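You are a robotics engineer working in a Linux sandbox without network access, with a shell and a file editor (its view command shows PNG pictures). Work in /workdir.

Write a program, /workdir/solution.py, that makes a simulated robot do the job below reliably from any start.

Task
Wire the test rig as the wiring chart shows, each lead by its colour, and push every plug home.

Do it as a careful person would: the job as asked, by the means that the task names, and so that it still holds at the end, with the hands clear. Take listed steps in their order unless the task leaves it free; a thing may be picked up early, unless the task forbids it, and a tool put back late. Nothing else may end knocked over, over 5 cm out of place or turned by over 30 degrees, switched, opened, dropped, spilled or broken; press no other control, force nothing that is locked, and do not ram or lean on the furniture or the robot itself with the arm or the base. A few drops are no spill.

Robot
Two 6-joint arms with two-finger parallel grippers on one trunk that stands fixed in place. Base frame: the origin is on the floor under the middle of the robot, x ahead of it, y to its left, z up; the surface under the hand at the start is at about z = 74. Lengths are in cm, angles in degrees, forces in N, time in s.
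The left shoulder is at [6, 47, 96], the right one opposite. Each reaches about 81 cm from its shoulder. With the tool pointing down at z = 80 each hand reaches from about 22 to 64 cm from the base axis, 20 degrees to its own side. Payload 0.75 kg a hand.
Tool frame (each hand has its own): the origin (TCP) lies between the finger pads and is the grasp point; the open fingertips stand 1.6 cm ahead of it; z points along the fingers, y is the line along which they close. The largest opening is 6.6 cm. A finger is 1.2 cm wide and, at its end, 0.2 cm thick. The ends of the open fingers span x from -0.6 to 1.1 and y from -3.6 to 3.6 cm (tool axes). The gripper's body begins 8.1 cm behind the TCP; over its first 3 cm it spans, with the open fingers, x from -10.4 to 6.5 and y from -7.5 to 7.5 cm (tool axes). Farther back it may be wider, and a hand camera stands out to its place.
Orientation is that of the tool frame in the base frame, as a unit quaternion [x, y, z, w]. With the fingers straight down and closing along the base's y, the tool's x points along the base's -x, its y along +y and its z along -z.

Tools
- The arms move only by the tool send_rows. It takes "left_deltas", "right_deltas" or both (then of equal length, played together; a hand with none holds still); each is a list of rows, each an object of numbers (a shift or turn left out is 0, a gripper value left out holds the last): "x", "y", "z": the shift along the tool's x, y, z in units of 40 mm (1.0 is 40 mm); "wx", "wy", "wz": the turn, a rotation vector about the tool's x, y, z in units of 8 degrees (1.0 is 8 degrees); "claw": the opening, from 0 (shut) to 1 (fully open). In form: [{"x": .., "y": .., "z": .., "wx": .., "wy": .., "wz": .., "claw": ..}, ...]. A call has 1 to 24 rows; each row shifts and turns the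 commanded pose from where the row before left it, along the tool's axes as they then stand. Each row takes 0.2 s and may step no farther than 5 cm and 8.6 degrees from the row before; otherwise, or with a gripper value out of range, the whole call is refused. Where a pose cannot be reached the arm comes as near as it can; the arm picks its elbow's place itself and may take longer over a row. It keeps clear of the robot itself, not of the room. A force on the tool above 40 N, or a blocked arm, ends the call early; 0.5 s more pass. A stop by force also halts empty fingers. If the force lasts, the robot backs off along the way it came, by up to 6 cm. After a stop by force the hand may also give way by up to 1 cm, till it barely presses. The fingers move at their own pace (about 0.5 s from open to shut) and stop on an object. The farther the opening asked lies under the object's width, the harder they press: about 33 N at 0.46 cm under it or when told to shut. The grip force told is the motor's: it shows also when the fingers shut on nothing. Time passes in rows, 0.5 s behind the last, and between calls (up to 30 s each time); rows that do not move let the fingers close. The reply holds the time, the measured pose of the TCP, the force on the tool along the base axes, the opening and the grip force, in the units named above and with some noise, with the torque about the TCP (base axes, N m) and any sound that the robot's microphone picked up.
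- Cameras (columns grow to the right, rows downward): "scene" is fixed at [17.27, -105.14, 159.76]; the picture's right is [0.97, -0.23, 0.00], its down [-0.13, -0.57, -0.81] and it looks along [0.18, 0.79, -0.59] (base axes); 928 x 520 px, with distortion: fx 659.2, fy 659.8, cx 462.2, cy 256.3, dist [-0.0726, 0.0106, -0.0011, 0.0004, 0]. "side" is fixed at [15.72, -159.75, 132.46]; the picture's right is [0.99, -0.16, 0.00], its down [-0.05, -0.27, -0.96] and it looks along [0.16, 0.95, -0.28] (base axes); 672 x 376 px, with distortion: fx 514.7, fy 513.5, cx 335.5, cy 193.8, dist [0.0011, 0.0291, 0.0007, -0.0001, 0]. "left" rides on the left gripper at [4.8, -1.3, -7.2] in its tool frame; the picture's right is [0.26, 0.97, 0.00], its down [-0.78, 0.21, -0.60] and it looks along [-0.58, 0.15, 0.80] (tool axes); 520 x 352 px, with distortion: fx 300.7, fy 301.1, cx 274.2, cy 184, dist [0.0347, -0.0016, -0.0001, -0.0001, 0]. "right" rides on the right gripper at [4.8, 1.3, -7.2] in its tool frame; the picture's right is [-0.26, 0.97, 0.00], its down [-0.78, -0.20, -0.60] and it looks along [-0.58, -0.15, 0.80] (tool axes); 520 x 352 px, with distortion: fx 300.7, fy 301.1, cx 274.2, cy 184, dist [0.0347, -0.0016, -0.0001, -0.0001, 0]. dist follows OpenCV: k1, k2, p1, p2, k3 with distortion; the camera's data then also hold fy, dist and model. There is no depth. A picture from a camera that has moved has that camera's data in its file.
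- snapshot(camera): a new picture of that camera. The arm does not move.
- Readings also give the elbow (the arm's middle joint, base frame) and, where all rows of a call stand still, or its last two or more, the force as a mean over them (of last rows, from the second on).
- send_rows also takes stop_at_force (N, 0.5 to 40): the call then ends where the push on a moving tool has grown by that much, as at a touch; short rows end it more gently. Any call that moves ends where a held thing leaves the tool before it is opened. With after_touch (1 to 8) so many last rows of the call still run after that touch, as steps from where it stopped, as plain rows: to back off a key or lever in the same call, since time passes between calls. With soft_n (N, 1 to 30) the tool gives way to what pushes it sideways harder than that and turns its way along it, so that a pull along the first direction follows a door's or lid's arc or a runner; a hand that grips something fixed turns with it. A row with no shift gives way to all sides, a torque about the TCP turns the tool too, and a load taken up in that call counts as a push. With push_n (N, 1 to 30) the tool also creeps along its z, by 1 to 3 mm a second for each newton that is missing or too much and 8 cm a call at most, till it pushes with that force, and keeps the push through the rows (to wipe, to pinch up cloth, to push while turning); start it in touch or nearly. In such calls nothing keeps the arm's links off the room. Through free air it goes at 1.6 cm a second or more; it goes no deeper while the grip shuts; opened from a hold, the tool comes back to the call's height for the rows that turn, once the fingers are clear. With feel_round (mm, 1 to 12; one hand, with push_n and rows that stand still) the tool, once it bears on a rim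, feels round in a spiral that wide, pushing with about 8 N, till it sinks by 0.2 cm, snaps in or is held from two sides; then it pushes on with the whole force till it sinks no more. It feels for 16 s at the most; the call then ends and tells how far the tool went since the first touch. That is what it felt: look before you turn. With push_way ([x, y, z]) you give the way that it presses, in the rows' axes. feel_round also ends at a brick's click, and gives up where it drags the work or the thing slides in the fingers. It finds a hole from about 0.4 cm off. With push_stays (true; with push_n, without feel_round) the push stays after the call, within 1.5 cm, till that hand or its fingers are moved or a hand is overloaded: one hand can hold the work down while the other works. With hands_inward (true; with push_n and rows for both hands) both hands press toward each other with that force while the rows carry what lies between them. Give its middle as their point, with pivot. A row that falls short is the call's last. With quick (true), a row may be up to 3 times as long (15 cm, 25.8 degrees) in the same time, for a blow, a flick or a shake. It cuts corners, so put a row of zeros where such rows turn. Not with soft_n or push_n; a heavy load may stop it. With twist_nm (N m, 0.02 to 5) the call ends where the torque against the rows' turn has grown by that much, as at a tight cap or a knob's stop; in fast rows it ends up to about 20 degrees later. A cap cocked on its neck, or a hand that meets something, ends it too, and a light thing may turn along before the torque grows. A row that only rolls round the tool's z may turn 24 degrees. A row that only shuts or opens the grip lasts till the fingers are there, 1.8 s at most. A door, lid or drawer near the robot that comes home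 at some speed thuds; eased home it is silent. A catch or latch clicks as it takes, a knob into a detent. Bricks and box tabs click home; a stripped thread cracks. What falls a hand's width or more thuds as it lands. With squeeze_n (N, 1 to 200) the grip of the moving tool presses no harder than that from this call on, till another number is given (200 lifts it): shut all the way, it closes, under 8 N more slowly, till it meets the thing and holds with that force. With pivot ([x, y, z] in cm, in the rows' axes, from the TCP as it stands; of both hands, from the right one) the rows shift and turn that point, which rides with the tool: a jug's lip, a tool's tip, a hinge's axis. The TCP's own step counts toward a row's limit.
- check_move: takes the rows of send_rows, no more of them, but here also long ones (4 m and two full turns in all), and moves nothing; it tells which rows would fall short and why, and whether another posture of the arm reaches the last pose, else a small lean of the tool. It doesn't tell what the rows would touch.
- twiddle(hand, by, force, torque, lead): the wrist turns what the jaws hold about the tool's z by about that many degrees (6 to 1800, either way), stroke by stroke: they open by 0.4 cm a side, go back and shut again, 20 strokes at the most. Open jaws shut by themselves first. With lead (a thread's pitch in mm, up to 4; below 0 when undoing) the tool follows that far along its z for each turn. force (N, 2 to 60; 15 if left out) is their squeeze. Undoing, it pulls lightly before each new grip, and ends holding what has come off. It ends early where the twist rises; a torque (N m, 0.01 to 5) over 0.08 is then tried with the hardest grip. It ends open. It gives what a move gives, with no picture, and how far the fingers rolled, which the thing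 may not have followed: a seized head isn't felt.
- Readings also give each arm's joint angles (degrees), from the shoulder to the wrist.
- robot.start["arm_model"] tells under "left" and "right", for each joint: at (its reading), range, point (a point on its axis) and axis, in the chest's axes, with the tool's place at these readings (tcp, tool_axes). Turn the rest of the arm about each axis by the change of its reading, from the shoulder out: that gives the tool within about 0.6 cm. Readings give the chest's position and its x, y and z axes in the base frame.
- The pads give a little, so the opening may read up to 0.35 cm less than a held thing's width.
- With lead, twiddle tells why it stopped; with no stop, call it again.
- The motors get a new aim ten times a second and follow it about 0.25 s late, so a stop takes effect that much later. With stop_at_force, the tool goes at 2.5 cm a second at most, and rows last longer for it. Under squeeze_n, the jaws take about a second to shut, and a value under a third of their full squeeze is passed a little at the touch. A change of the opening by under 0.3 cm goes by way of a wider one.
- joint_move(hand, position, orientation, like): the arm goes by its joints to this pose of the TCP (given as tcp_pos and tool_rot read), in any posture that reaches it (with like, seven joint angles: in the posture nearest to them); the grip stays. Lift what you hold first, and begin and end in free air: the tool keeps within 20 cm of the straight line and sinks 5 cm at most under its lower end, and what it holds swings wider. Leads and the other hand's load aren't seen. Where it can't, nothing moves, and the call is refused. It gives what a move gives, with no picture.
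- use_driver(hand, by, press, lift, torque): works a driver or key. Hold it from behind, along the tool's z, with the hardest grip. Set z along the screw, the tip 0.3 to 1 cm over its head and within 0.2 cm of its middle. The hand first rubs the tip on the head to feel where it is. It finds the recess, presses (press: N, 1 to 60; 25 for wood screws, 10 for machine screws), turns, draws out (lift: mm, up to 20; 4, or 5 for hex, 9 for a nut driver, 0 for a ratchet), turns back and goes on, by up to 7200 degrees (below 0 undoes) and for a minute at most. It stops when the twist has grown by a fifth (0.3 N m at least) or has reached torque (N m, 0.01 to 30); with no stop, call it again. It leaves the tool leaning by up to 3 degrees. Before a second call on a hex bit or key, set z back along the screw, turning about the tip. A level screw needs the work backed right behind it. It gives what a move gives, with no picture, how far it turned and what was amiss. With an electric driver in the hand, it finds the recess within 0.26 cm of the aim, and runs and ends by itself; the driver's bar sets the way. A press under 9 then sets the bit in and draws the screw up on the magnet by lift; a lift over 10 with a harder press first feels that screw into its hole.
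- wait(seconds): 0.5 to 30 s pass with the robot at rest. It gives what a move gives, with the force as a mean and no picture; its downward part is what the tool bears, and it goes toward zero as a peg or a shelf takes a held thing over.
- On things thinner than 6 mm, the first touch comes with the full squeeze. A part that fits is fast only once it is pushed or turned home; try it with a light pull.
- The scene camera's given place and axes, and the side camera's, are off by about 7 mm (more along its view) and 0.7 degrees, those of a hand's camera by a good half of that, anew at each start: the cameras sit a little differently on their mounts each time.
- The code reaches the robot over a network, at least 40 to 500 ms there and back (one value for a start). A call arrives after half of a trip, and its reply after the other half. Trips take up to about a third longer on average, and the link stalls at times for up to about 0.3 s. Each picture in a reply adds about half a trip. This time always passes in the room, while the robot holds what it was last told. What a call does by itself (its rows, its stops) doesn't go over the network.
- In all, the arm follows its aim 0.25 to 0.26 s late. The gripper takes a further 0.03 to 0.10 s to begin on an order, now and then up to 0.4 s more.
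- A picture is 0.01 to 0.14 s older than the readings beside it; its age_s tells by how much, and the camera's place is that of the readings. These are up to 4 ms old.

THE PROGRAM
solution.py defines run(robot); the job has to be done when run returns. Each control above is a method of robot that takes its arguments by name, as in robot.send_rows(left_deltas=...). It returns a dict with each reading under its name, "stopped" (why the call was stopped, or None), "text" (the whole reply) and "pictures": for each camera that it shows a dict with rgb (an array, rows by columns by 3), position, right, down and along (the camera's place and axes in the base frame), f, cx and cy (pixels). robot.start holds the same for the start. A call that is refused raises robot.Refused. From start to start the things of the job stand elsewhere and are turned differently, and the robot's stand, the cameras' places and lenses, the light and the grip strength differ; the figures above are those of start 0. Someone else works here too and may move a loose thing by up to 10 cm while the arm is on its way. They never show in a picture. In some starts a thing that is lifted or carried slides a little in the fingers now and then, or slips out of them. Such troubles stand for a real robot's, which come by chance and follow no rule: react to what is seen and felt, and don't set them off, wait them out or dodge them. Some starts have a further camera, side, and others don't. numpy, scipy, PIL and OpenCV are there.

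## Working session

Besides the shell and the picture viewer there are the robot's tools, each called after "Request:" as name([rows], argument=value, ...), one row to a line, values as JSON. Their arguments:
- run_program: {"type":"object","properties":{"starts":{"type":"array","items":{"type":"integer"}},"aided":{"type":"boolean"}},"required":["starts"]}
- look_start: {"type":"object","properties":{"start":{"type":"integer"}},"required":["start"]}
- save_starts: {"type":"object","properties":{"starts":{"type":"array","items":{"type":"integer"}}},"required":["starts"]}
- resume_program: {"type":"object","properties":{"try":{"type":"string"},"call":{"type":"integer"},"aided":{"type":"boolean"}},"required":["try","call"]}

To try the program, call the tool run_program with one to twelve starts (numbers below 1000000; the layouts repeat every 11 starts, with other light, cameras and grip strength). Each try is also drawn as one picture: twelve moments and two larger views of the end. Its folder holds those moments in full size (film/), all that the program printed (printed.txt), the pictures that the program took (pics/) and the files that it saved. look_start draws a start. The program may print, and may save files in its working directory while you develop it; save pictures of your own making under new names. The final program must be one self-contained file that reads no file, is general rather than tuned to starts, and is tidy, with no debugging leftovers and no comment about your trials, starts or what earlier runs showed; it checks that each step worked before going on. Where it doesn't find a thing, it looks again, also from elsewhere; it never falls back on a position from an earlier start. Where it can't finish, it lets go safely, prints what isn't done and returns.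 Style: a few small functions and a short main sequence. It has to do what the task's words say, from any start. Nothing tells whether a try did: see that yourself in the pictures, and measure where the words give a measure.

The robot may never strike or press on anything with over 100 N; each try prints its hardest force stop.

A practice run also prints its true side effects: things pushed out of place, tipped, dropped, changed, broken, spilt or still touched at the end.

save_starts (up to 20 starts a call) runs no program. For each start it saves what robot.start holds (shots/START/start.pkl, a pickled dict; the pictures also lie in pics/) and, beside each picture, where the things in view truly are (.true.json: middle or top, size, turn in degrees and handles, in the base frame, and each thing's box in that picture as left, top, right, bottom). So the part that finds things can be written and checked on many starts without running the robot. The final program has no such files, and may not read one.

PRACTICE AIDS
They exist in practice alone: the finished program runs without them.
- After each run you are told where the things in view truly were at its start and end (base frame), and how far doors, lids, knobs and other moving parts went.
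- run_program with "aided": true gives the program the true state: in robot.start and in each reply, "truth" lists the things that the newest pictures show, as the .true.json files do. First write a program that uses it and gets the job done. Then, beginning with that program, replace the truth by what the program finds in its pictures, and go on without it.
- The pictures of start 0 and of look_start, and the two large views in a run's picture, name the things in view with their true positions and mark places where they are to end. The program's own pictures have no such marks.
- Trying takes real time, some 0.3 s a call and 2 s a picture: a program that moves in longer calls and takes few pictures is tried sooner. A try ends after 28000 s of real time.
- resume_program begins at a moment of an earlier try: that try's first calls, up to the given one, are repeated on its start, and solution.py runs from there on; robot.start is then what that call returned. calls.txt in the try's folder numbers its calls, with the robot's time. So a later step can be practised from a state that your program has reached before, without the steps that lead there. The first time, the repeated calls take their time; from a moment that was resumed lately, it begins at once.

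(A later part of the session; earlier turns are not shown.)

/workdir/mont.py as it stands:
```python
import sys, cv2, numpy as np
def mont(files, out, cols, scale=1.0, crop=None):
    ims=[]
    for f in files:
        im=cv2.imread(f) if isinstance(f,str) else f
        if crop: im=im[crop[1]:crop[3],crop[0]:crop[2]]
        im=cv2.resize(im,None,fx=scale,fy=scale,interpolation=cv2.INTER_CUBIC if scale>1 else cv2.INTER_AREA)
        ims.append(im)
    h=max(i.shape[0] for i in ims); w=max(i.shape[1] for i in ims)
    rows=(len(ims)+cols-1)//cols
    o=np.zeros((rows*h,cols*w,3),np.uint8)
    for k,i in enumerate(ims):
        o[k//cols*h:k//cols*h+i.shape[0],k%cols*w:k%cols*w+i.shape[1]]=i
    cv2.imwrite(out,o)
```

View /workdir/v/a.png

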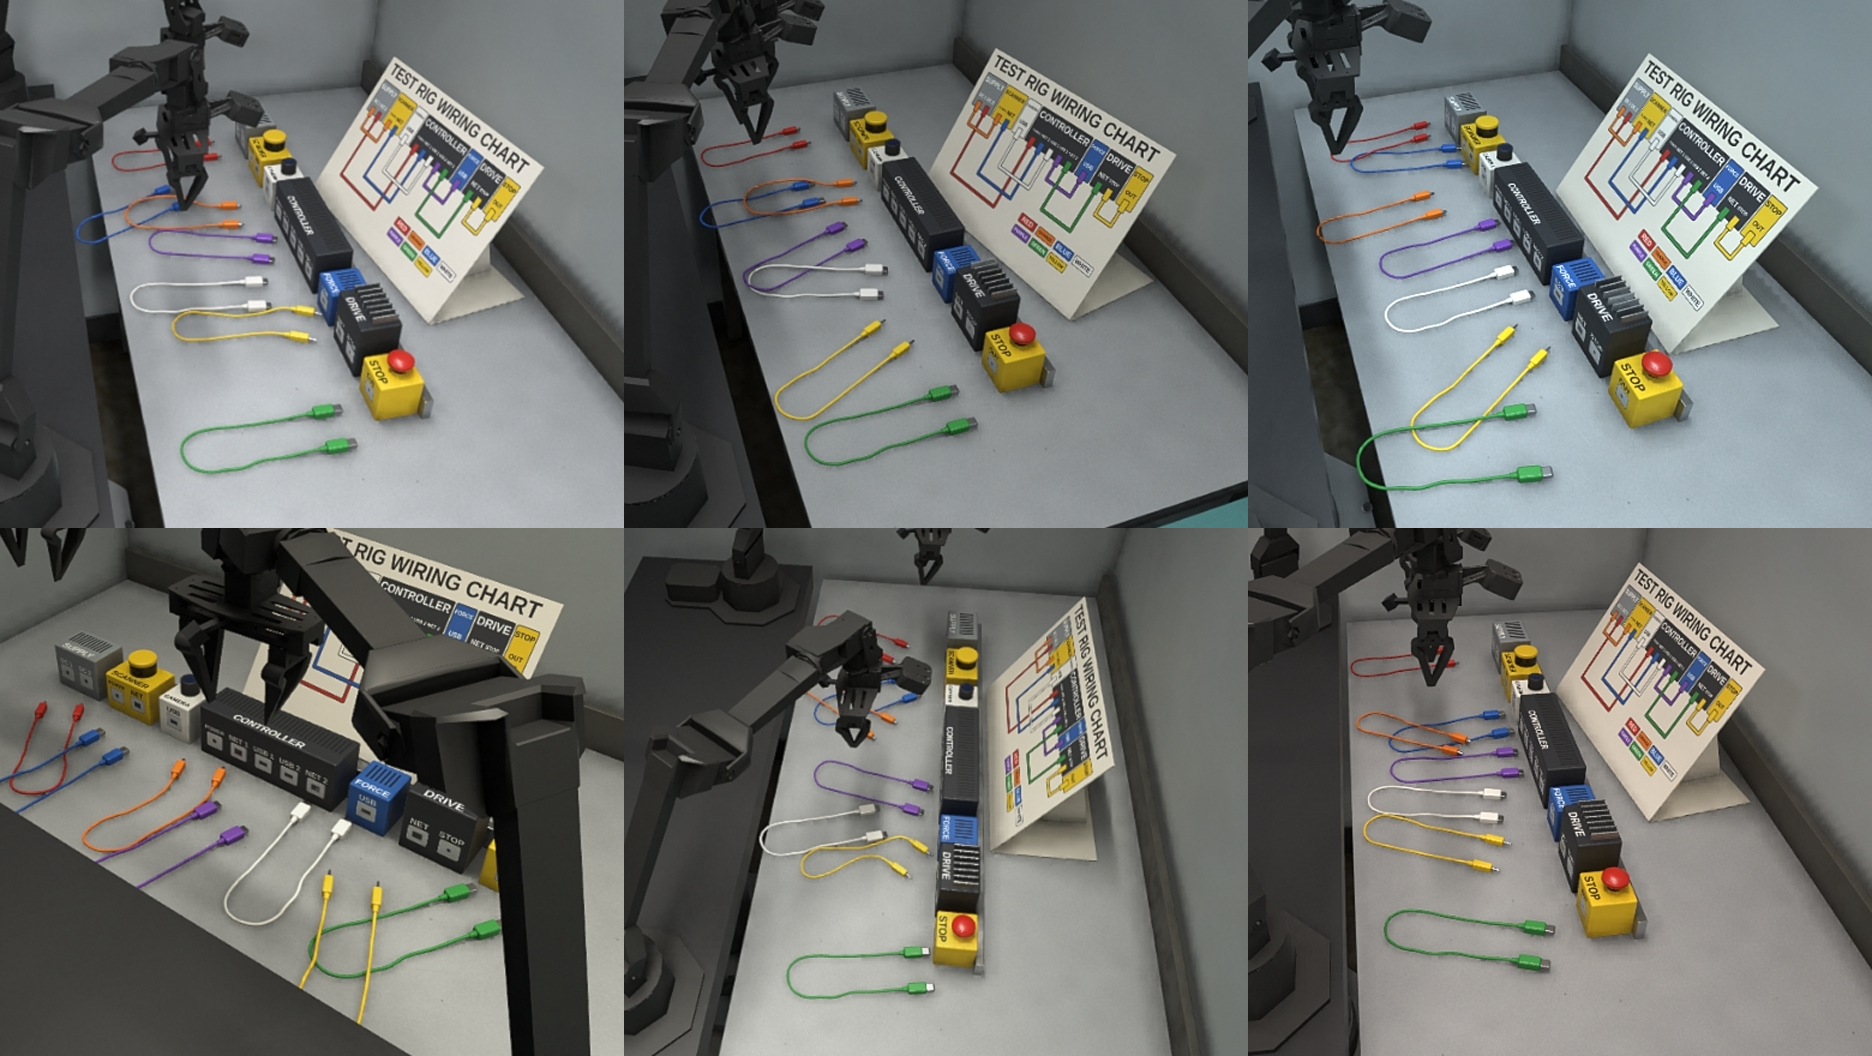

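View /workdir/v/b.png

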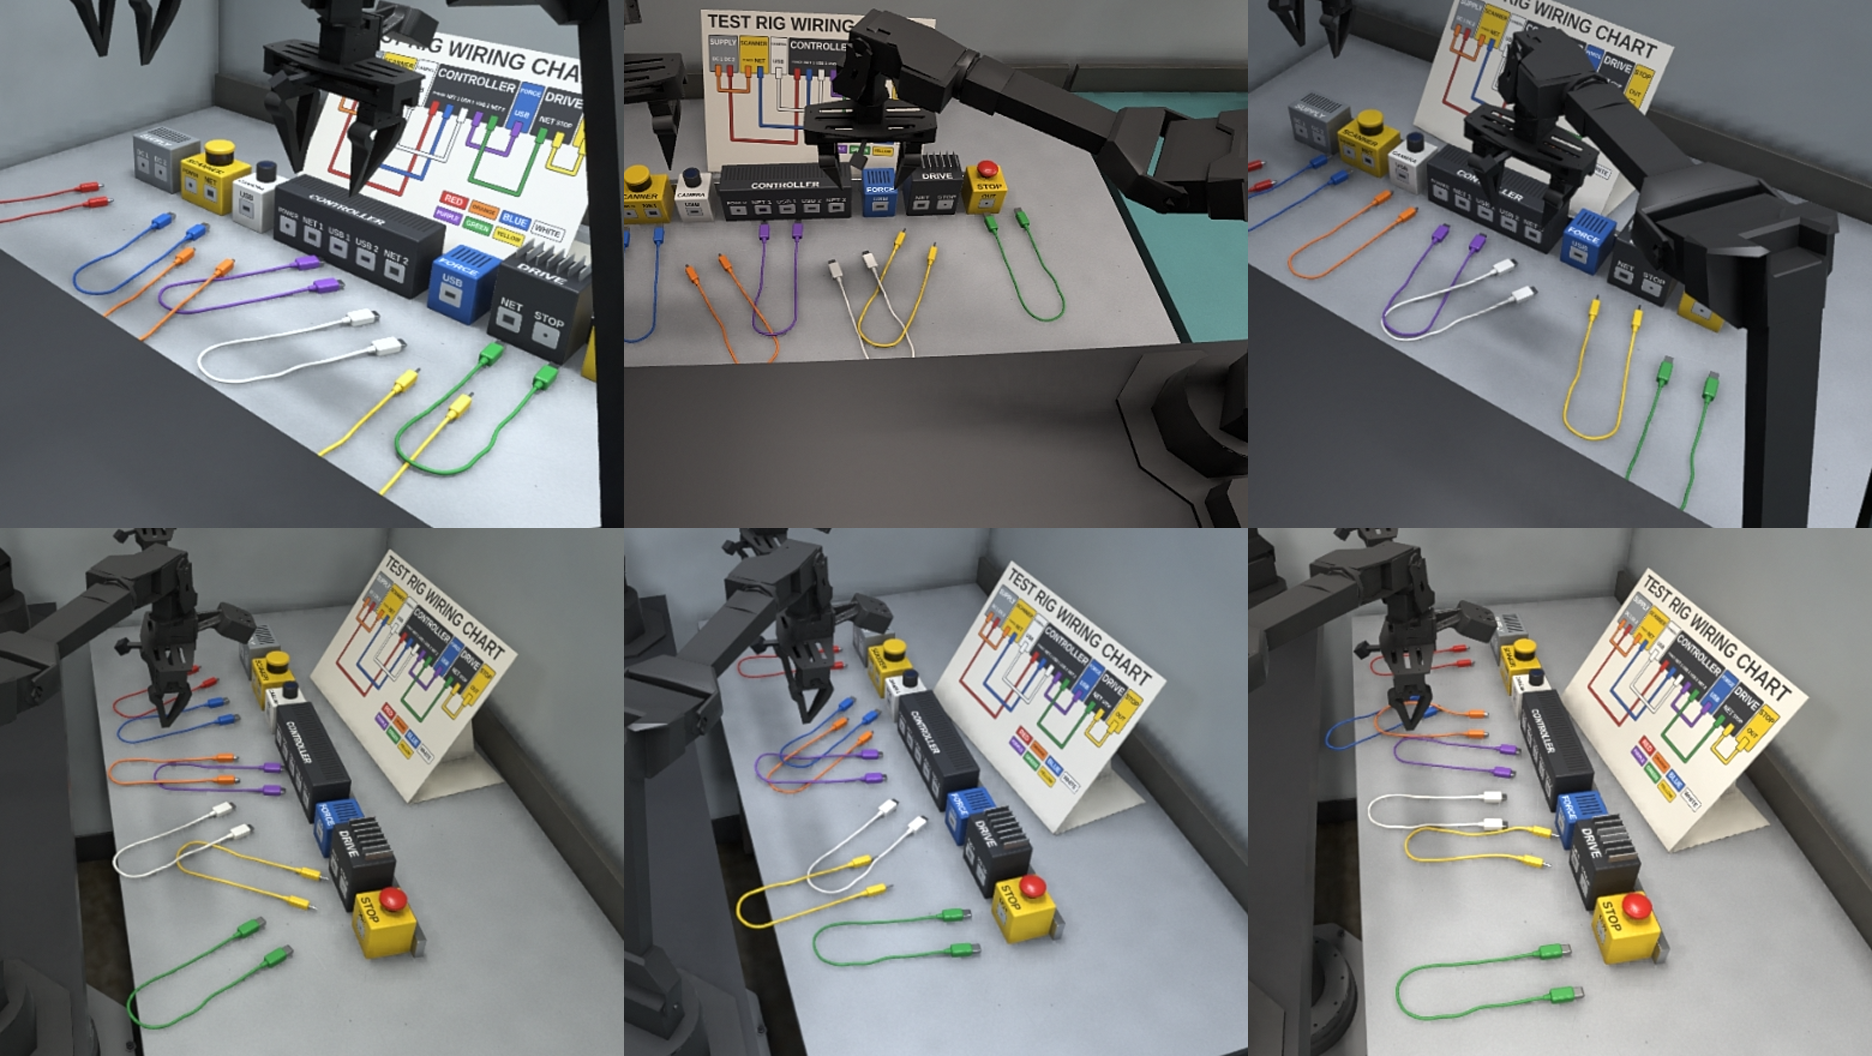

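View /workdir/v/c.png

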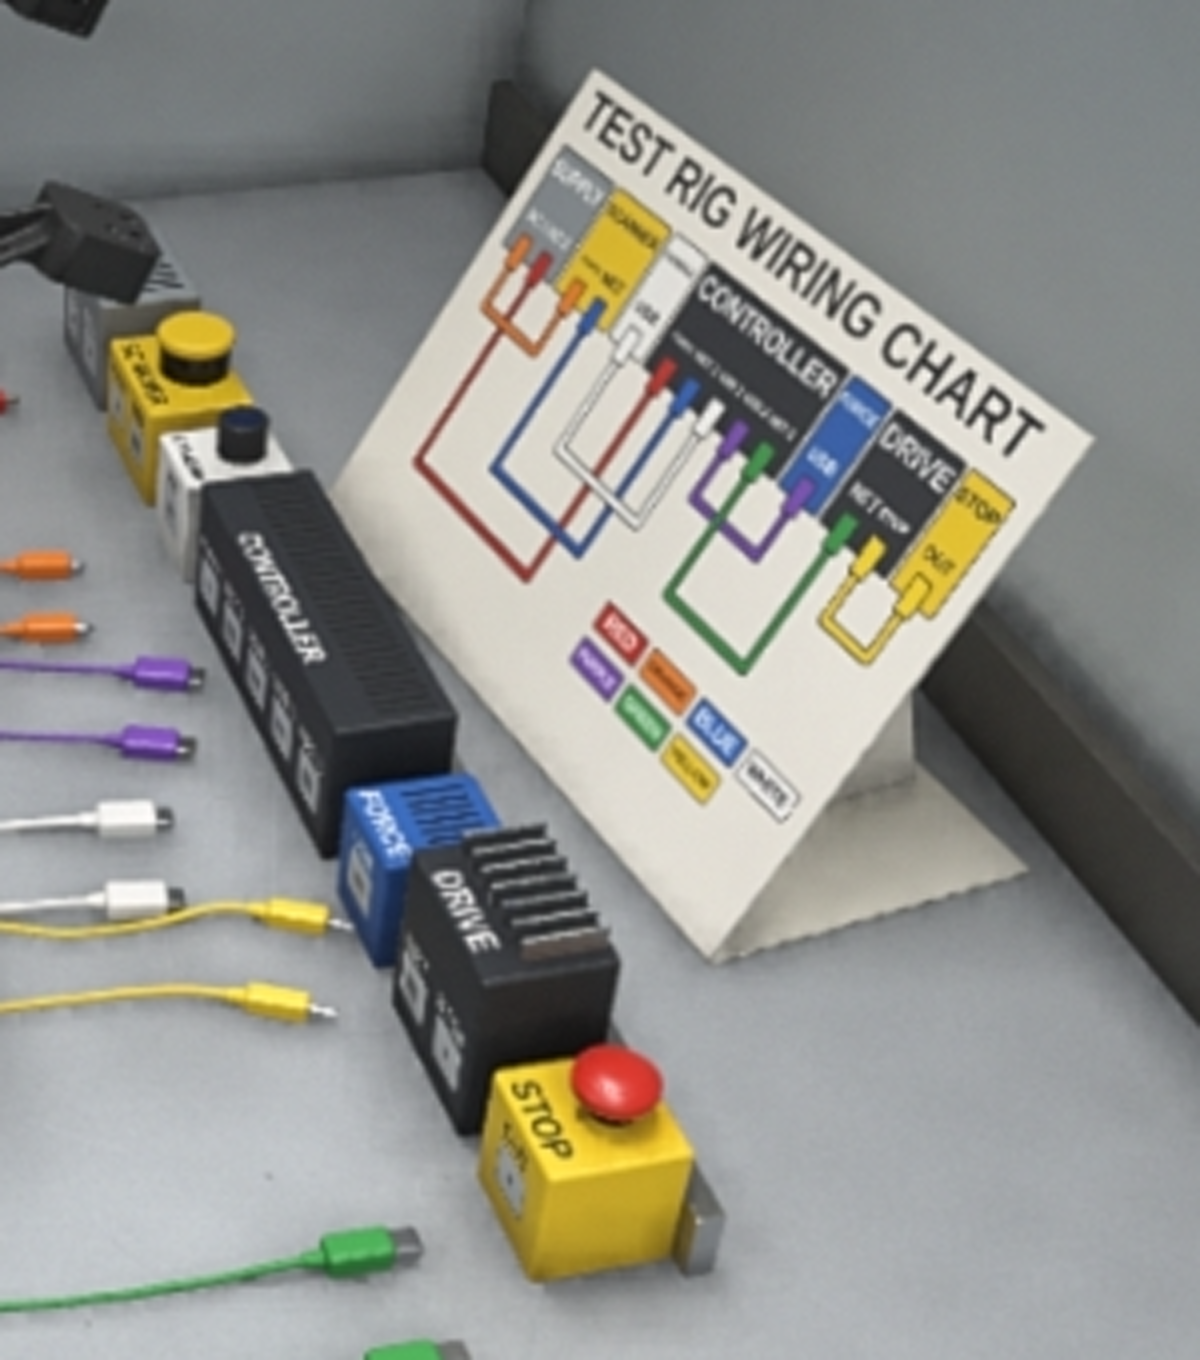

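```bash
cd /workdir; python3 -c "
import pickle,json,numpy as np
for s in range(20):
    d=pickle.load(open(f'shots/{s}/start.pkl','rb'))
    t=json.load(open(f'shots/{s}/pics/000_scene.true.json'))['things']
    print(s,d['left_tcp_pos'],d['right_tcp_pos'],d['chest position'],d['arm_model']['left']['point'][1],d['pictures']['scene']['position'],d['pictures']['side']['position'],d['pictures']['left']['f'],d['pictures']['left']['rgb'].shape)
    print('   ',[(x['name'][0],x['centre'][:2],x['yaw']+90) for x in t if 'plug' in x['name']][::2], t[1]['foot_top_z'])
"
python3 -c "
from mont import *
mont([f'shots/{i}/pics/000_{h}.png' for i in range(1,5) for h in ('left','right')],'v/a.png',4,0.9)
"
```

```text
0 [38.12, 16.88, 98.56] [33.54, -10.77, 98.52] [0.02, 0.0, 95.99] [6.0, 47.0, 0.0] [  17.27 -105.14  159.76] [  15.72 -159.75  132.46] 300.7 (352, 520, 3)
    [('r', [48.0, 42.7], 1.0), ('o', [47.8, 17.9], -11.0), ('b', [36.3, 25.8], 23.0), ('w', [46.5, -5.1], -10.0), ('p', [51.6, 6.4], -21.0)] [74.0, 75.3]
1 [32.98, 12.57, 102.75] [27.88, -7.29, 106.15] [0.02, 0.01, 96.01] [6.0, 47.0, 0.0] [  12.29 -102.99  161.18] [  -0.97 -159.06  118.73] 300.7 (352, 520, 3)
    [('r', [44.9, 42.1], 5.0), ('o', [50.1, 19.4], -9.0), ('b', [41.8, 21.0], 3.0), ('w', [47.0, -6.9], -20.0), ('p', [44.1, 6.1], 17.0)] [74.0, 75.3]
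2 [26.56, 11.43, 107.66] [26.73, -10.93, 108.14] [0.01, -0.01, 95.99] [6.0, 47.0, 0.0] [ 20.92 -73.82 142.35] [  20.45 -153.73  150.59] 300.7 (352, 520, 3)
    [('r', [50.2, 45.3], 8.0), ('o', [43.4, 19.3], 5.0), ('b', [53.4, 33.9], -13.0), ('w', [50.4, -5.4], 3.0), ('p', [52.0, 7.2], 5.0)] [74.0, 75.3]
3 [34.07, 28.82, 107.57] [28.31, -5.05, 104.88] [-0.02, 0.0, 96.01] [6.0, 47.0, 0.0] [-22.79 -43.14 146.15] [ -68.34 -171.72  163.09] 300.7 (352, 520, 3)
    [('r', [42.3, 44.9], 31.0), ('o', [44.4, 17.5], 20.0), ('b', [41.9, 33.2], -7.0), ('w', [47.4, -1.8], 4.0), ('p', [39.8, 8.7], -16.0)] [74.0, 75.3]
4 [44.22, 37.19, 100.81] [35.0, -4.4, 98.41] [0.0, 0.02, 95.99] [6.0, 47.0, 0.0] [ 42.59 -86.03 185.8 ] [ 14.88   3.8  186.52] 300.7 (352, 520, 3)
    [('r', [40.2, 44.9], -27.0), ('o', [39.0, 20.8], -28.0), ('b', [40.3, 33.0], 25.0), ('w', [36.8, -3.3], 18.0), ('p', [46.6, 3.7], -14.0)] [74.0, 75.3]
5 [32.33, 14.1, 100.89] [31.65, -15.61, 105.97] [0.01, -0.02, 95.99] [6.0, 47.0, 0.0] [  22.8  -108.69  157.94] [ -27.83 -143.89  149.41] 300.7 (352, 520, 3)
    [('r', [39.5, 45.8], 6.0), ('o', [39.0, 11.0], -38.0), ('b', [46.3, 18.6], 2.0), ('w', [42.4, -5.4], -14.0), ('p', [46.6, 6.2], 0.0)] [74.0, 75.3]
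6 [30.74, 17.52, 105.79] [34.3, -7.78, 98.55] [-0.0, 0.0, 96.0] [6.0, 47.0, 0.0] [-19.32 -47.41 125.18] [ 22.14 -18.76 175.86] 300.7 (352, 520, 3)
    [('r', [46.9, 50.2], -23.0), ('o', [42.5, 22.3], 15.0), ('b', [47.2, 32.5], 11.0), ('w', [47.1, -3.4], -26.0), ('p', [52.8, 9.6], -27.0)] [74.0, 75.3]
7 [29.12, 20.1, 110.49] [34.64, -6.13, 100.67] [0.01, -0.01, 96.0] [6.0, 47.0, 0.0] [-12.65  -0.39 149.36] [ 15.68 -81.86 123.31] 300.7 (352, 520, 3)
    [('r', [48.0, 48.0], -19.0), ('o', [38.4, 22.8], 31.0), ('b', [46.7, 36.0], 5.0), ('w', [38.2, -1.6], 16.0), ('p', [47.2, 10.9], 1.0)] [74.0, 75.3]
8 [43.27, 31.23, 103.6] [34.19, -8.41, 98.47] [-0.01, -0.0, 96.0] [6.0, 47.0, 0.0] [-20.84 -35.49 153.95] [ -46.9  -124.59  156.6 ] 300.7 (352, 520, 3)
    [('r', [40.0, 49.2], -28.0), ('o', [46.3, 24.6], -10.0), ('b', [47.6, 40.2], -13.0), ('w', [43.9, -0.9], -25.0), ('p', [44.6, 11.4], 6.0)] [74.0, 75.3]
9 [35.79, 21.55, 105.09] [32.89, -12.73, 102.51] [-0.01, 0.01, 95.99] [6.0, 47.0, 0.0] [  22.07 -100.94  161.4 ] [  14.93 -155.11  135.35] 300.7 (352, 520, 3)
    [('r', [44.3, 40.4], 27.0), ('o', [45.3, 9.5], -10.0), ('b', [47.0, 27.3], 8.0), ('w', [42.0, -4.1], 21.0), ('p', [52.8, 5.1], -16.0)] [74.0, 75.3]
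10 [32.05, 14.78, 105.64] [32.27, -14.27, 105.09] [0.01, -0.0, 96.01] [6.0, 47.0, 0.0] [ 15.44 -96.35 166.59] [  2.3  -77.82 109.25] 300.7 (352, 520, 3)
    [('r', [50.3, 42.6], -6.0), ('o', [45.3, 17.1], 31.0), ('b', [48.1, 22.8], 36.0), ('w', [47.1, -7.0], 32.0), ('p', [48.2, 7.0], -12.0)] [74.0, 75.3]
11 [31.27, 16.43, 105.38] [33.81, -9.88, 98.47] [-0.01, 0.01, 95.99] [6.0, 47.0, 0.0] [ 31.44 -74.63 145.63] [  19.51 -123.21  111.55] 300.7 (352, 520, 3)
    [('r', [48.0, 42.7], 1.0), ('o', [47.8, 17.8], -11.0), ('b', [36.3, 25.7], 23.0), ('w', [46.5, -5.2], -10.0), ('p', [51.6, 6.4], -21.0)] [74.0, 75.3]
12 [31.76, 15.45, 101.91] [33.27, -11.5, 100.75] [-0.01, -0.0, 96.0] [6.0, 47.0, 0.0] [ 41.26 -77.48 142.35] [  12.03 -151.64  155.87] 300.7 (352, 520, 3)
    [('r', [44.9, 42.1], 5.0), ('o', [50.1, 19.4], -9.0), ('b', [41.8, 21.0], 3.0), ('w', [47.0, -6.9], -20.0), ('p', [44.1, 6.1], 17.0)] [74.0, 75.3]
13 [30.24, 18.34, 109.41] [34.07, -9.02, 101.33] [-0.01, 0.0, 96.01] [6.0, 47.0, 0.0] [ 56.77 -68.67 149.9 ] [   0.18 -107.91  143.66] 300.7 (352, 520, 3)
    [('r', [50.2, 45.3], 8.0), ('o', [43.4, 19.3], 5.0), ('b', [53.4, 33.9], -13.0), ('w', [50.4, -5.4], 3.0), ('p', [52.0, 7.2], 5.0)] [74.0, 75.3]
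14 [42.43, 33.84, 106.79] [28.59, -3.31, 105.55] [-0.0, -0.01, 96.01] [6.0, 47.0, 0.0] [ 38.91 -71.   144.06] [ 13.36  10.85 183.91] 300.7 (352, 520, 3)
    [('r', [42.3, 44.9], 31.0), ('o', [44.4, 17.5], 20.0), ('b', [41.9, 33.2], -7.0), ('w', [47.4, -1.8], 4.0), ('p', [39.8, 8.7], -16.0)] [74.0, 75.3]
15 [41.33, 28.13, 102.54] [34.29, -8.3, 103.27] [0.01, -0.01, 95.99] [6.0, 47.0, 0.0] [ 52.61 -97.01 228.02] [ -2.32 -10.02 217.54] 300.7 (352, 520, 3)
    [('r', [40.2, 44.9], -27.0), ('o', [39.0, 20.8], -28.0), ('b', [40.3, 33.0], 25.0), ('w', [36.8, -3.3], 18.0), ('p', [46.6, 3.7], -14.0)] [74.0, 75.3]
16 [33.06, 12.25, 98.59] [27.12, -9.81, 107.27] [0.0, 0.0, 96.01] [6.0, 47.0, 0.0] [  13.41 -107.02  158.19] [ -37.86 -186.84  175.63] 300.7 (352, 520, 3)
    [('r', [39.5, 45.8], 6.0), ('o', [39.0, 11.0], -38.0), ('b', [46.3, 18.6], 2.0), ('w', [42.4, -5.4], -14.0), ('p', [46.6, 6.2], 0.0)] [74.0, 75.3]
17 [30.25, 18.43, 111.2] [34.24, -8.18, 102.48] [-0.0, -0.0, 96.0] [6.0, 47.0, 0.0] [ 50.24 -54.32 151.39] [ -6.69  -4.29 208.61] 300.7 (352, 520, 3)
    [('r', [46.9, 50.2], -23.0), ('o', [42.5, 22.3], 15.0), ('b', [47.2, 32.5], 11.0), ('w', [47.1, -3.4], -26.0), ('p', [52.8, 9.6], -27.0)] [74.0, 75.3]
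18 [30.41, 18.05, 108.38] [34.98, -4.02, 98.39] [-0.01, 0.02, 96.01] [6.0, 47.0, 0.0] [  54.57 -103.84  221.19] [ 15.11  16.86 185.5 ] 300.7 (352, 520, 3)
    [('r', [48.0, 48.0], -19.0), ('o', [38.4, 22.8], 31.0), ('b', [46.7, 36.0], 5.0), ('w', [38.2, -1.6], 16.0), ('p', [47.2, 10.9], 1.0)] [74.0, 75.3]
19 [35.79, 21.48, 105.92] [34.85, -5.39, 102.37] [0.01, 0.01, 95.98] [6.0, 47.0, 0.0] [-15.42   2.6  147.26] [  7.78 -78.32 116.01] 300.7 (352, 520, 3)
    [('r', [40.0, 49.2], -28.0), ('o', [46.3, 24.6], -10.0), ('b', [47.6, 40.2], -13.0), ('w', [43.9, -0.9], -25.0), ('p', [44.6, 11.4], 6.0)] [74.0, 75.3]
```

View /workdir/v/a.png

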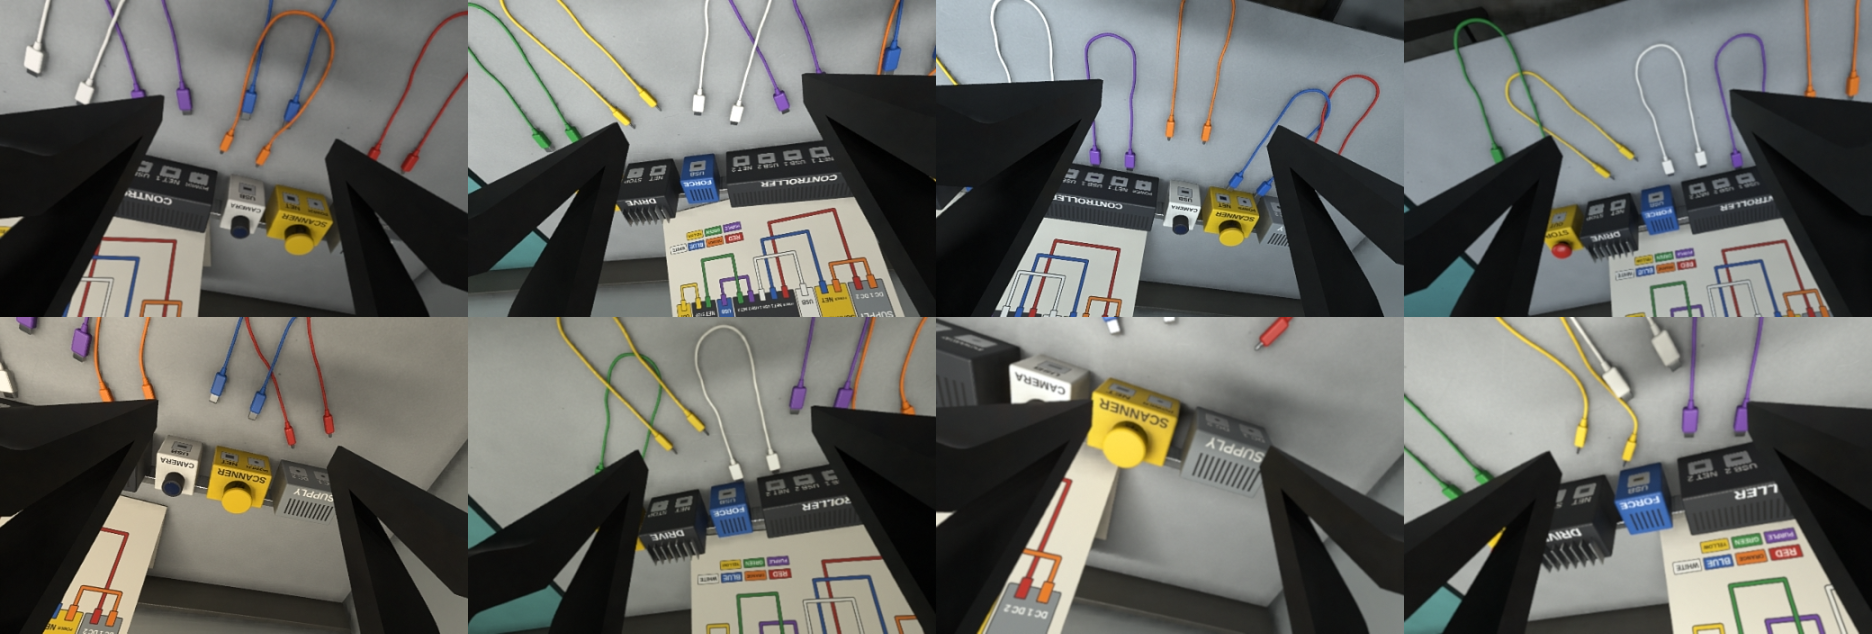

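```bash
cd /workdir; cat > base.py <<'E'
import numpy as np, cv2, pickle, time
from scipy.spatial.transform import Rotation as Rot
np.set_printoptions(precision=2, suppress=True, linewidth=200)
def toolR(yaw, tilt, roll=0):
    R0=np.array([[-1,0,0],[0,1,0],[0,0,-1.]])
    return Rot.from_euler('z',yaw,degrees=True).as_matrix()@Rot.from_euler('x',roll,degrees=True).as_matrix()@Rot.from_euler('y',-tilt,degrees=True).as_matrix()@R0
class Arm:
    def __init__(s,robot,side):
        s.robot,s.side=robot,side
        s.take(robot.start); s.cp,s.cR=s.p.copy(),s.R.copy()
    def take(s,r):
        s.r=r; s.p=np.array(r[s.side+'_tcp_pos']); s.R=Rot.from_quat(r[s.side+'_tool_rot']).as_matrix()
        s.f=np.array(r[s.side+'_force']); s.w=r[s.side+'_gripper_width']; s.q=np.array(r[s.side+'_joint angles'])
    def rows(s,p,R,step=3.,astep=7.,claw=None,n=1):
        rv=Rot.from_matrix(s.cR.T@R).as_rotvec(degrees=True); d=np.array(p)-s.cp
        n=int(max(n,np.ceil(np.linalg.norm(d)/step),np.ceil(np.linalg.norm(rv)/astep)))
        out=[]
        for i in range(n):
            Ri=s.cR@Rot.from_rotvec(rv*i/n,degrees=True).as_matrix()
            t=Ri.T@d/n/4; w=rv/n/8
            row=dict(x=t[0],y=t[1],z=t[2],wx=w[0],wy=w[1],wz=w[2])
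            row={k:float(v) for k,v in row.items()}
            if claw is not None: row['claw']=claw
            out.append(row)
        s.cp,s.cR=np.array(p,float),R
        return out
    def send(s,rows,**kw):
        for i in range(0,len(rows),24):
            r=s.robot.send_rows(**{s.side+'_deltas':rows[i:i+24]},**kw); s.take(r)
        return r
    def go(s,p,R,step=3.,claw=None,n=1,still=0,**kw):
        return s.send(s.rows(p,R,step=step,claw=claw,n=n)+[{'x':0.}]*still,**kw)
    def rep(s,tag=''):
        print(tag,s.side,'t',s.r['time_s'],'cmd',s.cp,'p',s.p,'err',s.p-s.cp,'rerr',Rot.from_matrix(s.R@s.cR.T).as_rotvec(degrees=True),'f',s.f,'w',s.w,'q',s.q,s.r['stopped'])
LOG=[]
def keep(tag,r):
    LOG.append((tag,r)); pickle.dump(LOG,open('log.pkl','wb'))
E
cat > e1.py <<'E'
def run(robot):
    L,R=Arm(robot,'left'),Arm(robot,'right')
    print([m for m in dir(robot) if not m.startswith('_')])
    r=R.go([33,-30,96],toolR(0,0)); R.rep(); print(r['text']); print(list(r.keys()), list(r.get('pictures',{}).keys()))
    for A,ys in ((L,(40,30,20,10,2)),(R,(-30,-20,-10,-2))):
        for y in ys:
            A.go([46,y,84],toolR(0,30)); A.rep()
            r=robot.snapshot(camera=A.side); keep((A.side,y),r)
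            A.go([48,y,80],toolR(0,35)); A.rep()
            r=robot.snapshot(camera=A.side); keep((A.side,y),r)
            A.go([46,y,84],toolR(0,30)); A.rep()
        A.go([40,35 if A is L else -35,95],toolR(0,30))
    print(r['text'])
    print(robot.check_move(right_deltas=R.rows([58,0,77],toolR(0,30)))['text'])
E
cat base.py e1.py > solution.py
```

```text
(no output)
```

Request:
run_program(starts=[0])

```text
start 0: the program ran to its end; ended at 46 s after 49 calls; force stops 0; side effects: none; picture: runs/002_start0/film.png
truly, at the start (base frame, cm): red lead middle [36.0, 39.3, 74.3]; red plug middle [48.0, 42.7, 74.6], turned -89.0 degrees; red plug middle [48.2, 36.5, 74.6], turned -89.0 degrees; orange lead middle [35.6, 17.8, 74.7]; orange plug middle [47.8, 17.9, 74.6], turned -101.0 degrees; orange plug middle [46.6, 11.8, 74.6], turned -101.0 degrees; blue lead middle [26.2, 18.0, 74.2]; blue plug middle [36.3, 25.8, 74.7], turned -67.0 degrees; blue plug middle [38.7, 20.1, 74.7], turned -67.0 degrees; white lead middle [34.0, -6.0, 74.3]; white plug middle [46.5, -5.1, 74.6], turned -100.0 degrees; white plug middle [45.4, -11.2, 74.6], turned -100.0 degrees; purple lead middle [39.1, 7.8, 74.3]; purple plug middle [51.6, 6.4, 74.6], turned -111.0 degrees; purple plug middle [49.4, 0.6, 74.6], turned -111.0 degrees; green lead middle [36.4, -37.9, 74.3]
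truly, at the end (base frame, cm): red lead middle [36.0, 39.3, 74.3]; red plug middle [48.0, 42.7, 74.6], turned -89.0 degrees; red plug middle [48.2, 36.5, 74.6], turned -89.0 degrees; orange lead middle [35.6, 17.8, 74.7]; orange plug middle [47.8, 17.9, 74.6], turned -101.0 degrees; orange plug middle [46.6, 11.8, 74.6], turned -101.0 degrees; blue lead middle [26.2, 18.0, 74.2]; blue plug middle [36.3, 25.8, 74.7], turned -67.0 degrees; blue plug middle [38.7, 20.1, 74.7], turned -67.0 degrees; white lead middle [34.0, -6.0, 74.3]; white plug middle [46.5, -5.1, 74.6], turned -100.0 degrees; white plug middle [45.4, -11.2, 74.6], turned -100.0 degrees; purple lead middle [39.1, 7.8, 74.3]; purple plug middle [51.6, 6.4, 74.6], turned -111.0 degrees; purple plug middle [49.4, 0.6, 74.6], turned -111.0 degrees; green lead middle [36.4, -37.9, 74.3]
.1  48.9   0.   63.1 -30.7  55.3  71. ] None
 right t 28.4 cmd [ 46. -30.  84.] p [ 46.18 -29.67  84.56] err [0.18 0.33 0.56] rerr [ 0.87 -0.27 -0.6 ] f [0.5 1.  2.4] w 6.61 q [ 29.6  15.5   0.  120.4 -40.1  22.   65. ] None
 right t 29.8 cmd [ 48. -30.  80.] p [ 48.11 -29.64  80.44] err [0.11 0.36 0.44] rerr [ 0.79 -0.28 -0.23] f [0.1 0.5 2.1] w 6.61 q [ 29.3  23.7   0.  120.5 -76.5  16.4 101.1] None
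 right t 31.1 cmd [ 46. -30.  84.] p [ 46.06 -29.94  83.51] err [ 0.06  0.06 -0.49] rerr [-0.2   0.45  0.3 ] f [ 4.9  3.  -3.8] w 6.61 q [ 29.4  16.9   0.  120.5 -41.6  21.4  65.3] None
 right t 32.5 cmd [ 46. -20.  84.] p [ 45.82 -20.1   84.17] err [-0.18 -0.1   0.17] rerr [0.02 0.09 0.36] f [-4.2 -5.2  0.8] w 6.61 q [ 42.   23.6   0.  107.2 -38.6  32.   71.7] None
 right t 33.8 cmd [ 48. -20.  80.] p [ 47.69 -19.97  80.18] err [-0.31  0.03  0.18] rerr [ 0.18  0.56 -0.18] f [-4.7 -3.6  3.2] w 6.61 q [ 41.6  30.6   0.  107.  -57.1  26.6  90.5] None
 right t 35.0 cmd [ 46. -20.  84.] p [ 45.87 -20.25  83.1 ] err [-0.13 -0.25 -0.9 ] rerr [-0.44  0.82 -0.12] f [ 0.7  0.8 -4.7] w 6.61 q [ 41.8  25.1   0.  106.9 -39.1  31.8  72.5] None
 right t 36.5 cmd [ 46. -10.  84.] p [ 45.91 -10.13  84.17] err [-0.09 -0.13  0.17] rerr [ 0.03 -0.02 -0.11] f [-4.8 -7.2  1.5] w 6.61 q [ 50.9  34.7   0.   87.1 -34.1  43.6  73. ] None
 right t 37.7 cmd [ 48. -10.  80.] p [47.68 -9.97 80.17] err [-0.32  0.03  0.17] rerr [-0.11  0.7  -0.03] f [-5.5 -5.6  3.1] w 6.61 q [ 50.6  40.7   0.   86.5 -44.6  38.4  82.9] None
 right t 39.0 cmd [ 46. -10.  84.] p [ 46.   -10.17  82.9 ] err [ 0.   -0.17 -1.1 ] rerr [-0.63  0.45 -0.29] f [ 4.3  4.2 -4.8] w 6.61 q [ 50.9  36.4   0.   86.5 -34.6  43.5  73.6] None
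 right t 40.2 cmd [46. -2. 84.] p [45.92 -2.06 84.08] err [-0.08 -0.06  0.08] rerr [-0.08 -0.13 -0.14] f [-7. -9.  1.] w 6.61 q [ 56.4  47.    0.   64.  -30.6  55.4  71. ] None
 right t 41.5 cmd [48. -2. 80.] p [47.86 -2.05 80.16] err [-0.14 -0.05  0.16] rerr [-0.14  0.56  0.07] f [-4.5 -6.6  1.9] w 6.61 q [ 55.8  52.2   0.   63.5 -37.7  49.9  76.8] None
 right t 42.7 cmd [46. -2. 84.] p [46.03 -2.33 82.43] err [ 0.03 -0.33 -1.57] rerr [-1.31  0.68  0.01] f [ 1.4  2.2 -4.5] w 6.61 q [ 56.1  48.9   0.   63.4 -30.4  55.4  70.5] None
taken
right hand would fall short: row 14, 15 (row 14: joint 2 at its end (1 is at the shoulder); short by 0.9 cm and 0.0 degrees; no clear posture reaches the last pose from here; it does with the tool turned by [18.0, -21.0, 11.0] degrees about the base axes)
```

```bash
cd /workdir; ls runs/002_start0 runs/002_start0/pics | head -30; head -c 3500 runs/002_start0/printed.txt; head -8 runs/002_start0/calls.txt
python3 -c "
from mont import *
import pickle
L=pickle.load(open('runs/002_start0/log.pkl','rb'))
ims=[r['pictures'][t[0]]['rgb'][::-1,::-1,::-1].copy() for t,r in L]
mont(ims[::2],'v/a.png',3,1.2);mont(ims[1::2],'v/b.png',3,1.2)
"
```

```text
runs/002_start0:
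calls.txt
film
film.png
log.pkl
pics
printed.txt
solution.py

runs/002_start0/pics:
000_left.json
000_left.png
000_right.json
000_right.png
000_scene.json
000_scene.png
000_side.json
000_side.png
003_left.json
003_left.png
006_left.json
006_left.png
009_left.json
009_left.png
011_left.json
011_left.png
015_left.json
015_left.png
017_left.json
017_left.png
['Refused', 'start']
 right t 2.1 cmd [ 33. -30.  96.] p [ 33.1  -29.75  95.86] err [ 0.1   0.25 -0.14] rerr [-0.23  0.34 -0.23] f [5.4 4.3 1.4] w 6.61 q [ 32.5  -3.5   0.  113.9   0.   70.   32.6] None
time_s: 2.1
left_tcp_pos: [38.12, 16.87, 98.55]
left_tool_rot: [0.002, 1.0, 0.005, -0.006]
left_force: [1.5, -1.2, -0.2]
left_torque: [0.0, -0.03, -0.03]
left_gripper_width: 6.61
left_grip_force: 0.0
left_joint angles: [43.2, 17.4, 0.0, 80.8, 0.1, 82.7, 42.9]
left_elbow: [16.52, 36.87, 122.81]
right_tcp_pos: [33.1, -29.75, 95.86]
right_tool_rot: [0.002, 1.0, -0.002, -0.003]
right_force: [5.4, 4.3, 1.4]
right_torque: [-0.14, 0.06, 0.02]
right_gripper_width: 6.61
right_grip_force: 0.0
right_joint angles: [32.5, -3.5, 0.0, 113.9, 0.0, 70.0, 32.6]
right_elbow: [9.37, -44.57, 125.92]
right joints allow a turn about the tool's z of: [140.0, -200.0]
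chest position: [0.02, 0.0, 95.99]
chest axes: [[1.0, 0.0, 0.0], [0.0, 1.0, 0.0], [0.0, 0.0, 1.0]]
['stopped', 'text', 'time_s', 'left_tcp_pos', 'left_tool_rot', 'left_force', 'left_torque', 'left_gripper_width', 'left_grip_force', 'left_joint angles', 'left_elbow', 'right_tcp_pos', 'right_tool_rot', 'right_force', 'right_torque', 'right_gripper_width', 'right_grip_force', 'right_joint angles', 'right_elbow', "right joints allow a turn about the tool's z of", 'chest position', 'chest axes', 'pictures'] []
 left t 4.7 cmd [46. 40. 84.] p [46.34 39.82 84.6 ] err [ 0.34 -0.18  0.6 ] rerr [-0.76 -0.27  0.63] f [ 1.  -0.6  3.8] w 6.61 q [ 13.1  10.5   0.  128.3 -28.1  13.1  39.7] None
 left t 6.2 cmd [48. 40. 80.] p [48.26 39.65 80.54] err [ 0.26 -0.35  0.54] rerr [-1.18 -0.64  0.71] f [0.3 0.1 0.8] w 6.61 q [  13.1   19.5    0.   128.7 -114.2    7.8  126.4] None
 left t 7.8 cmd [46. 40. 84.] p [45.8  39.93 83.37] err [-0.2  -0.07 -0.63] rerr [-0.11  1.15 -0.03] f [ 2.2  0.9 -5.1] w 6.61 q [ 13.1  11.9   0.  129.  -29.4  12.4  40.2] None
 left t 9.2 cmd [46. 30. 84.] p [45.84 29.98 84.15] err [-0.16 -0.02  0.15] rerr [-0.47 -0.02 -0.01] f [-4.2  3.6  1.7] w 6.61 q [ 29.5  15.5   0.  121.3 -41.2  21.3  65.5] None
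 left t 10.5 cmd [48. 30. 80.] p [47.76 29.94 80.39] err [-0.24 -0.06  0.39] rerr [-0.32  0.09  0.62] f [-5.4  2.3  2.9] w 6.61 q [ 29.4  23.4   0.  121.1 -75.8  16.8 100.6] None
 left t 11.7 cmd [46. 30. 84.] p [45.81 30.23 83.23] err [-0.19  0.23 -0.77] rerr [0.44 0.82 0.12] f [ 1.5  1.5 -5.2] w 6.61 q [ 29.4  16.9   0.  121.  -42.   21.6  66.1] None
 left t 13.2 cmd [46. 20. 84.] p [45.92 20.06 84.26] err [-0.08  0.06  0.26] rerr [-0.19 -0.27 -0.17] f [-4.9  4.6  0.8] w 6.61 q [ 42.   23.6   0.  107.2 -39.1  31.8  72.3] None
 left t 14.4 cmd [48. 20. 80.] p [47.85 20.01 80.38] err [-0.15  0.01  0.38] rerr [0.11 0.2  0.03] f [-5.   3.9  2.8] w 6.61 q [ 41.6  30.4   0.  106.8 -57.3  26.8  90.3] None
 left t 15.7 cmd [46. 20. 84.] p [45.96 20.11 83.32] err [-0.04  0.11 -0.68] rerr [0.63 0.2  0.29] f [ 2.6 -1.5 -4.7] w 6.61 q [ 42.   25.    0.  106.8 -39.9  32.   73.3] None
 left t 17.1 cmd [46. 10. 84.] p [45.91 10.06 84.19] err [-0.09  0.06  0.19] rerr [-0.03 -0.27  0.11] f [-4.8  5.5  1.4] w 6.61 q [ 51.1  34.7   0.   87.  -34.5  43.7  73.4] None
 left t 18.4 cmd [48. 10. 80.] p [47.77 10.07 80.21] err [-0.23  0.07  0.21] rerr [0.44 0.31 0.14] f [-3.9  6.1  2.2] w 6.61 q [ 50.6  40.8   0.   86.6 -45.5  38.5  83.4] None
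 left t 19.6 cmd [46. 10. 84.] p [46.01 10.3  82.74] err [ 0.01  0.3  -1.26] rerr [1.14 0.34 0.19] f [ 2.4 -2.8 -4.1] w 6.61 q [ 50.8  36.6   0.   86.6 -34.8  43.6  73.5] None
 l1 2.1 s send_rows
2 4.7 s send_rows
3 4.8 s snapshot
4 6.2 s send_rows
5 6.3 s snapshot
6 7.8 s send_rows
7 9.2 s send_rows
8 9.4 s snapshot
```

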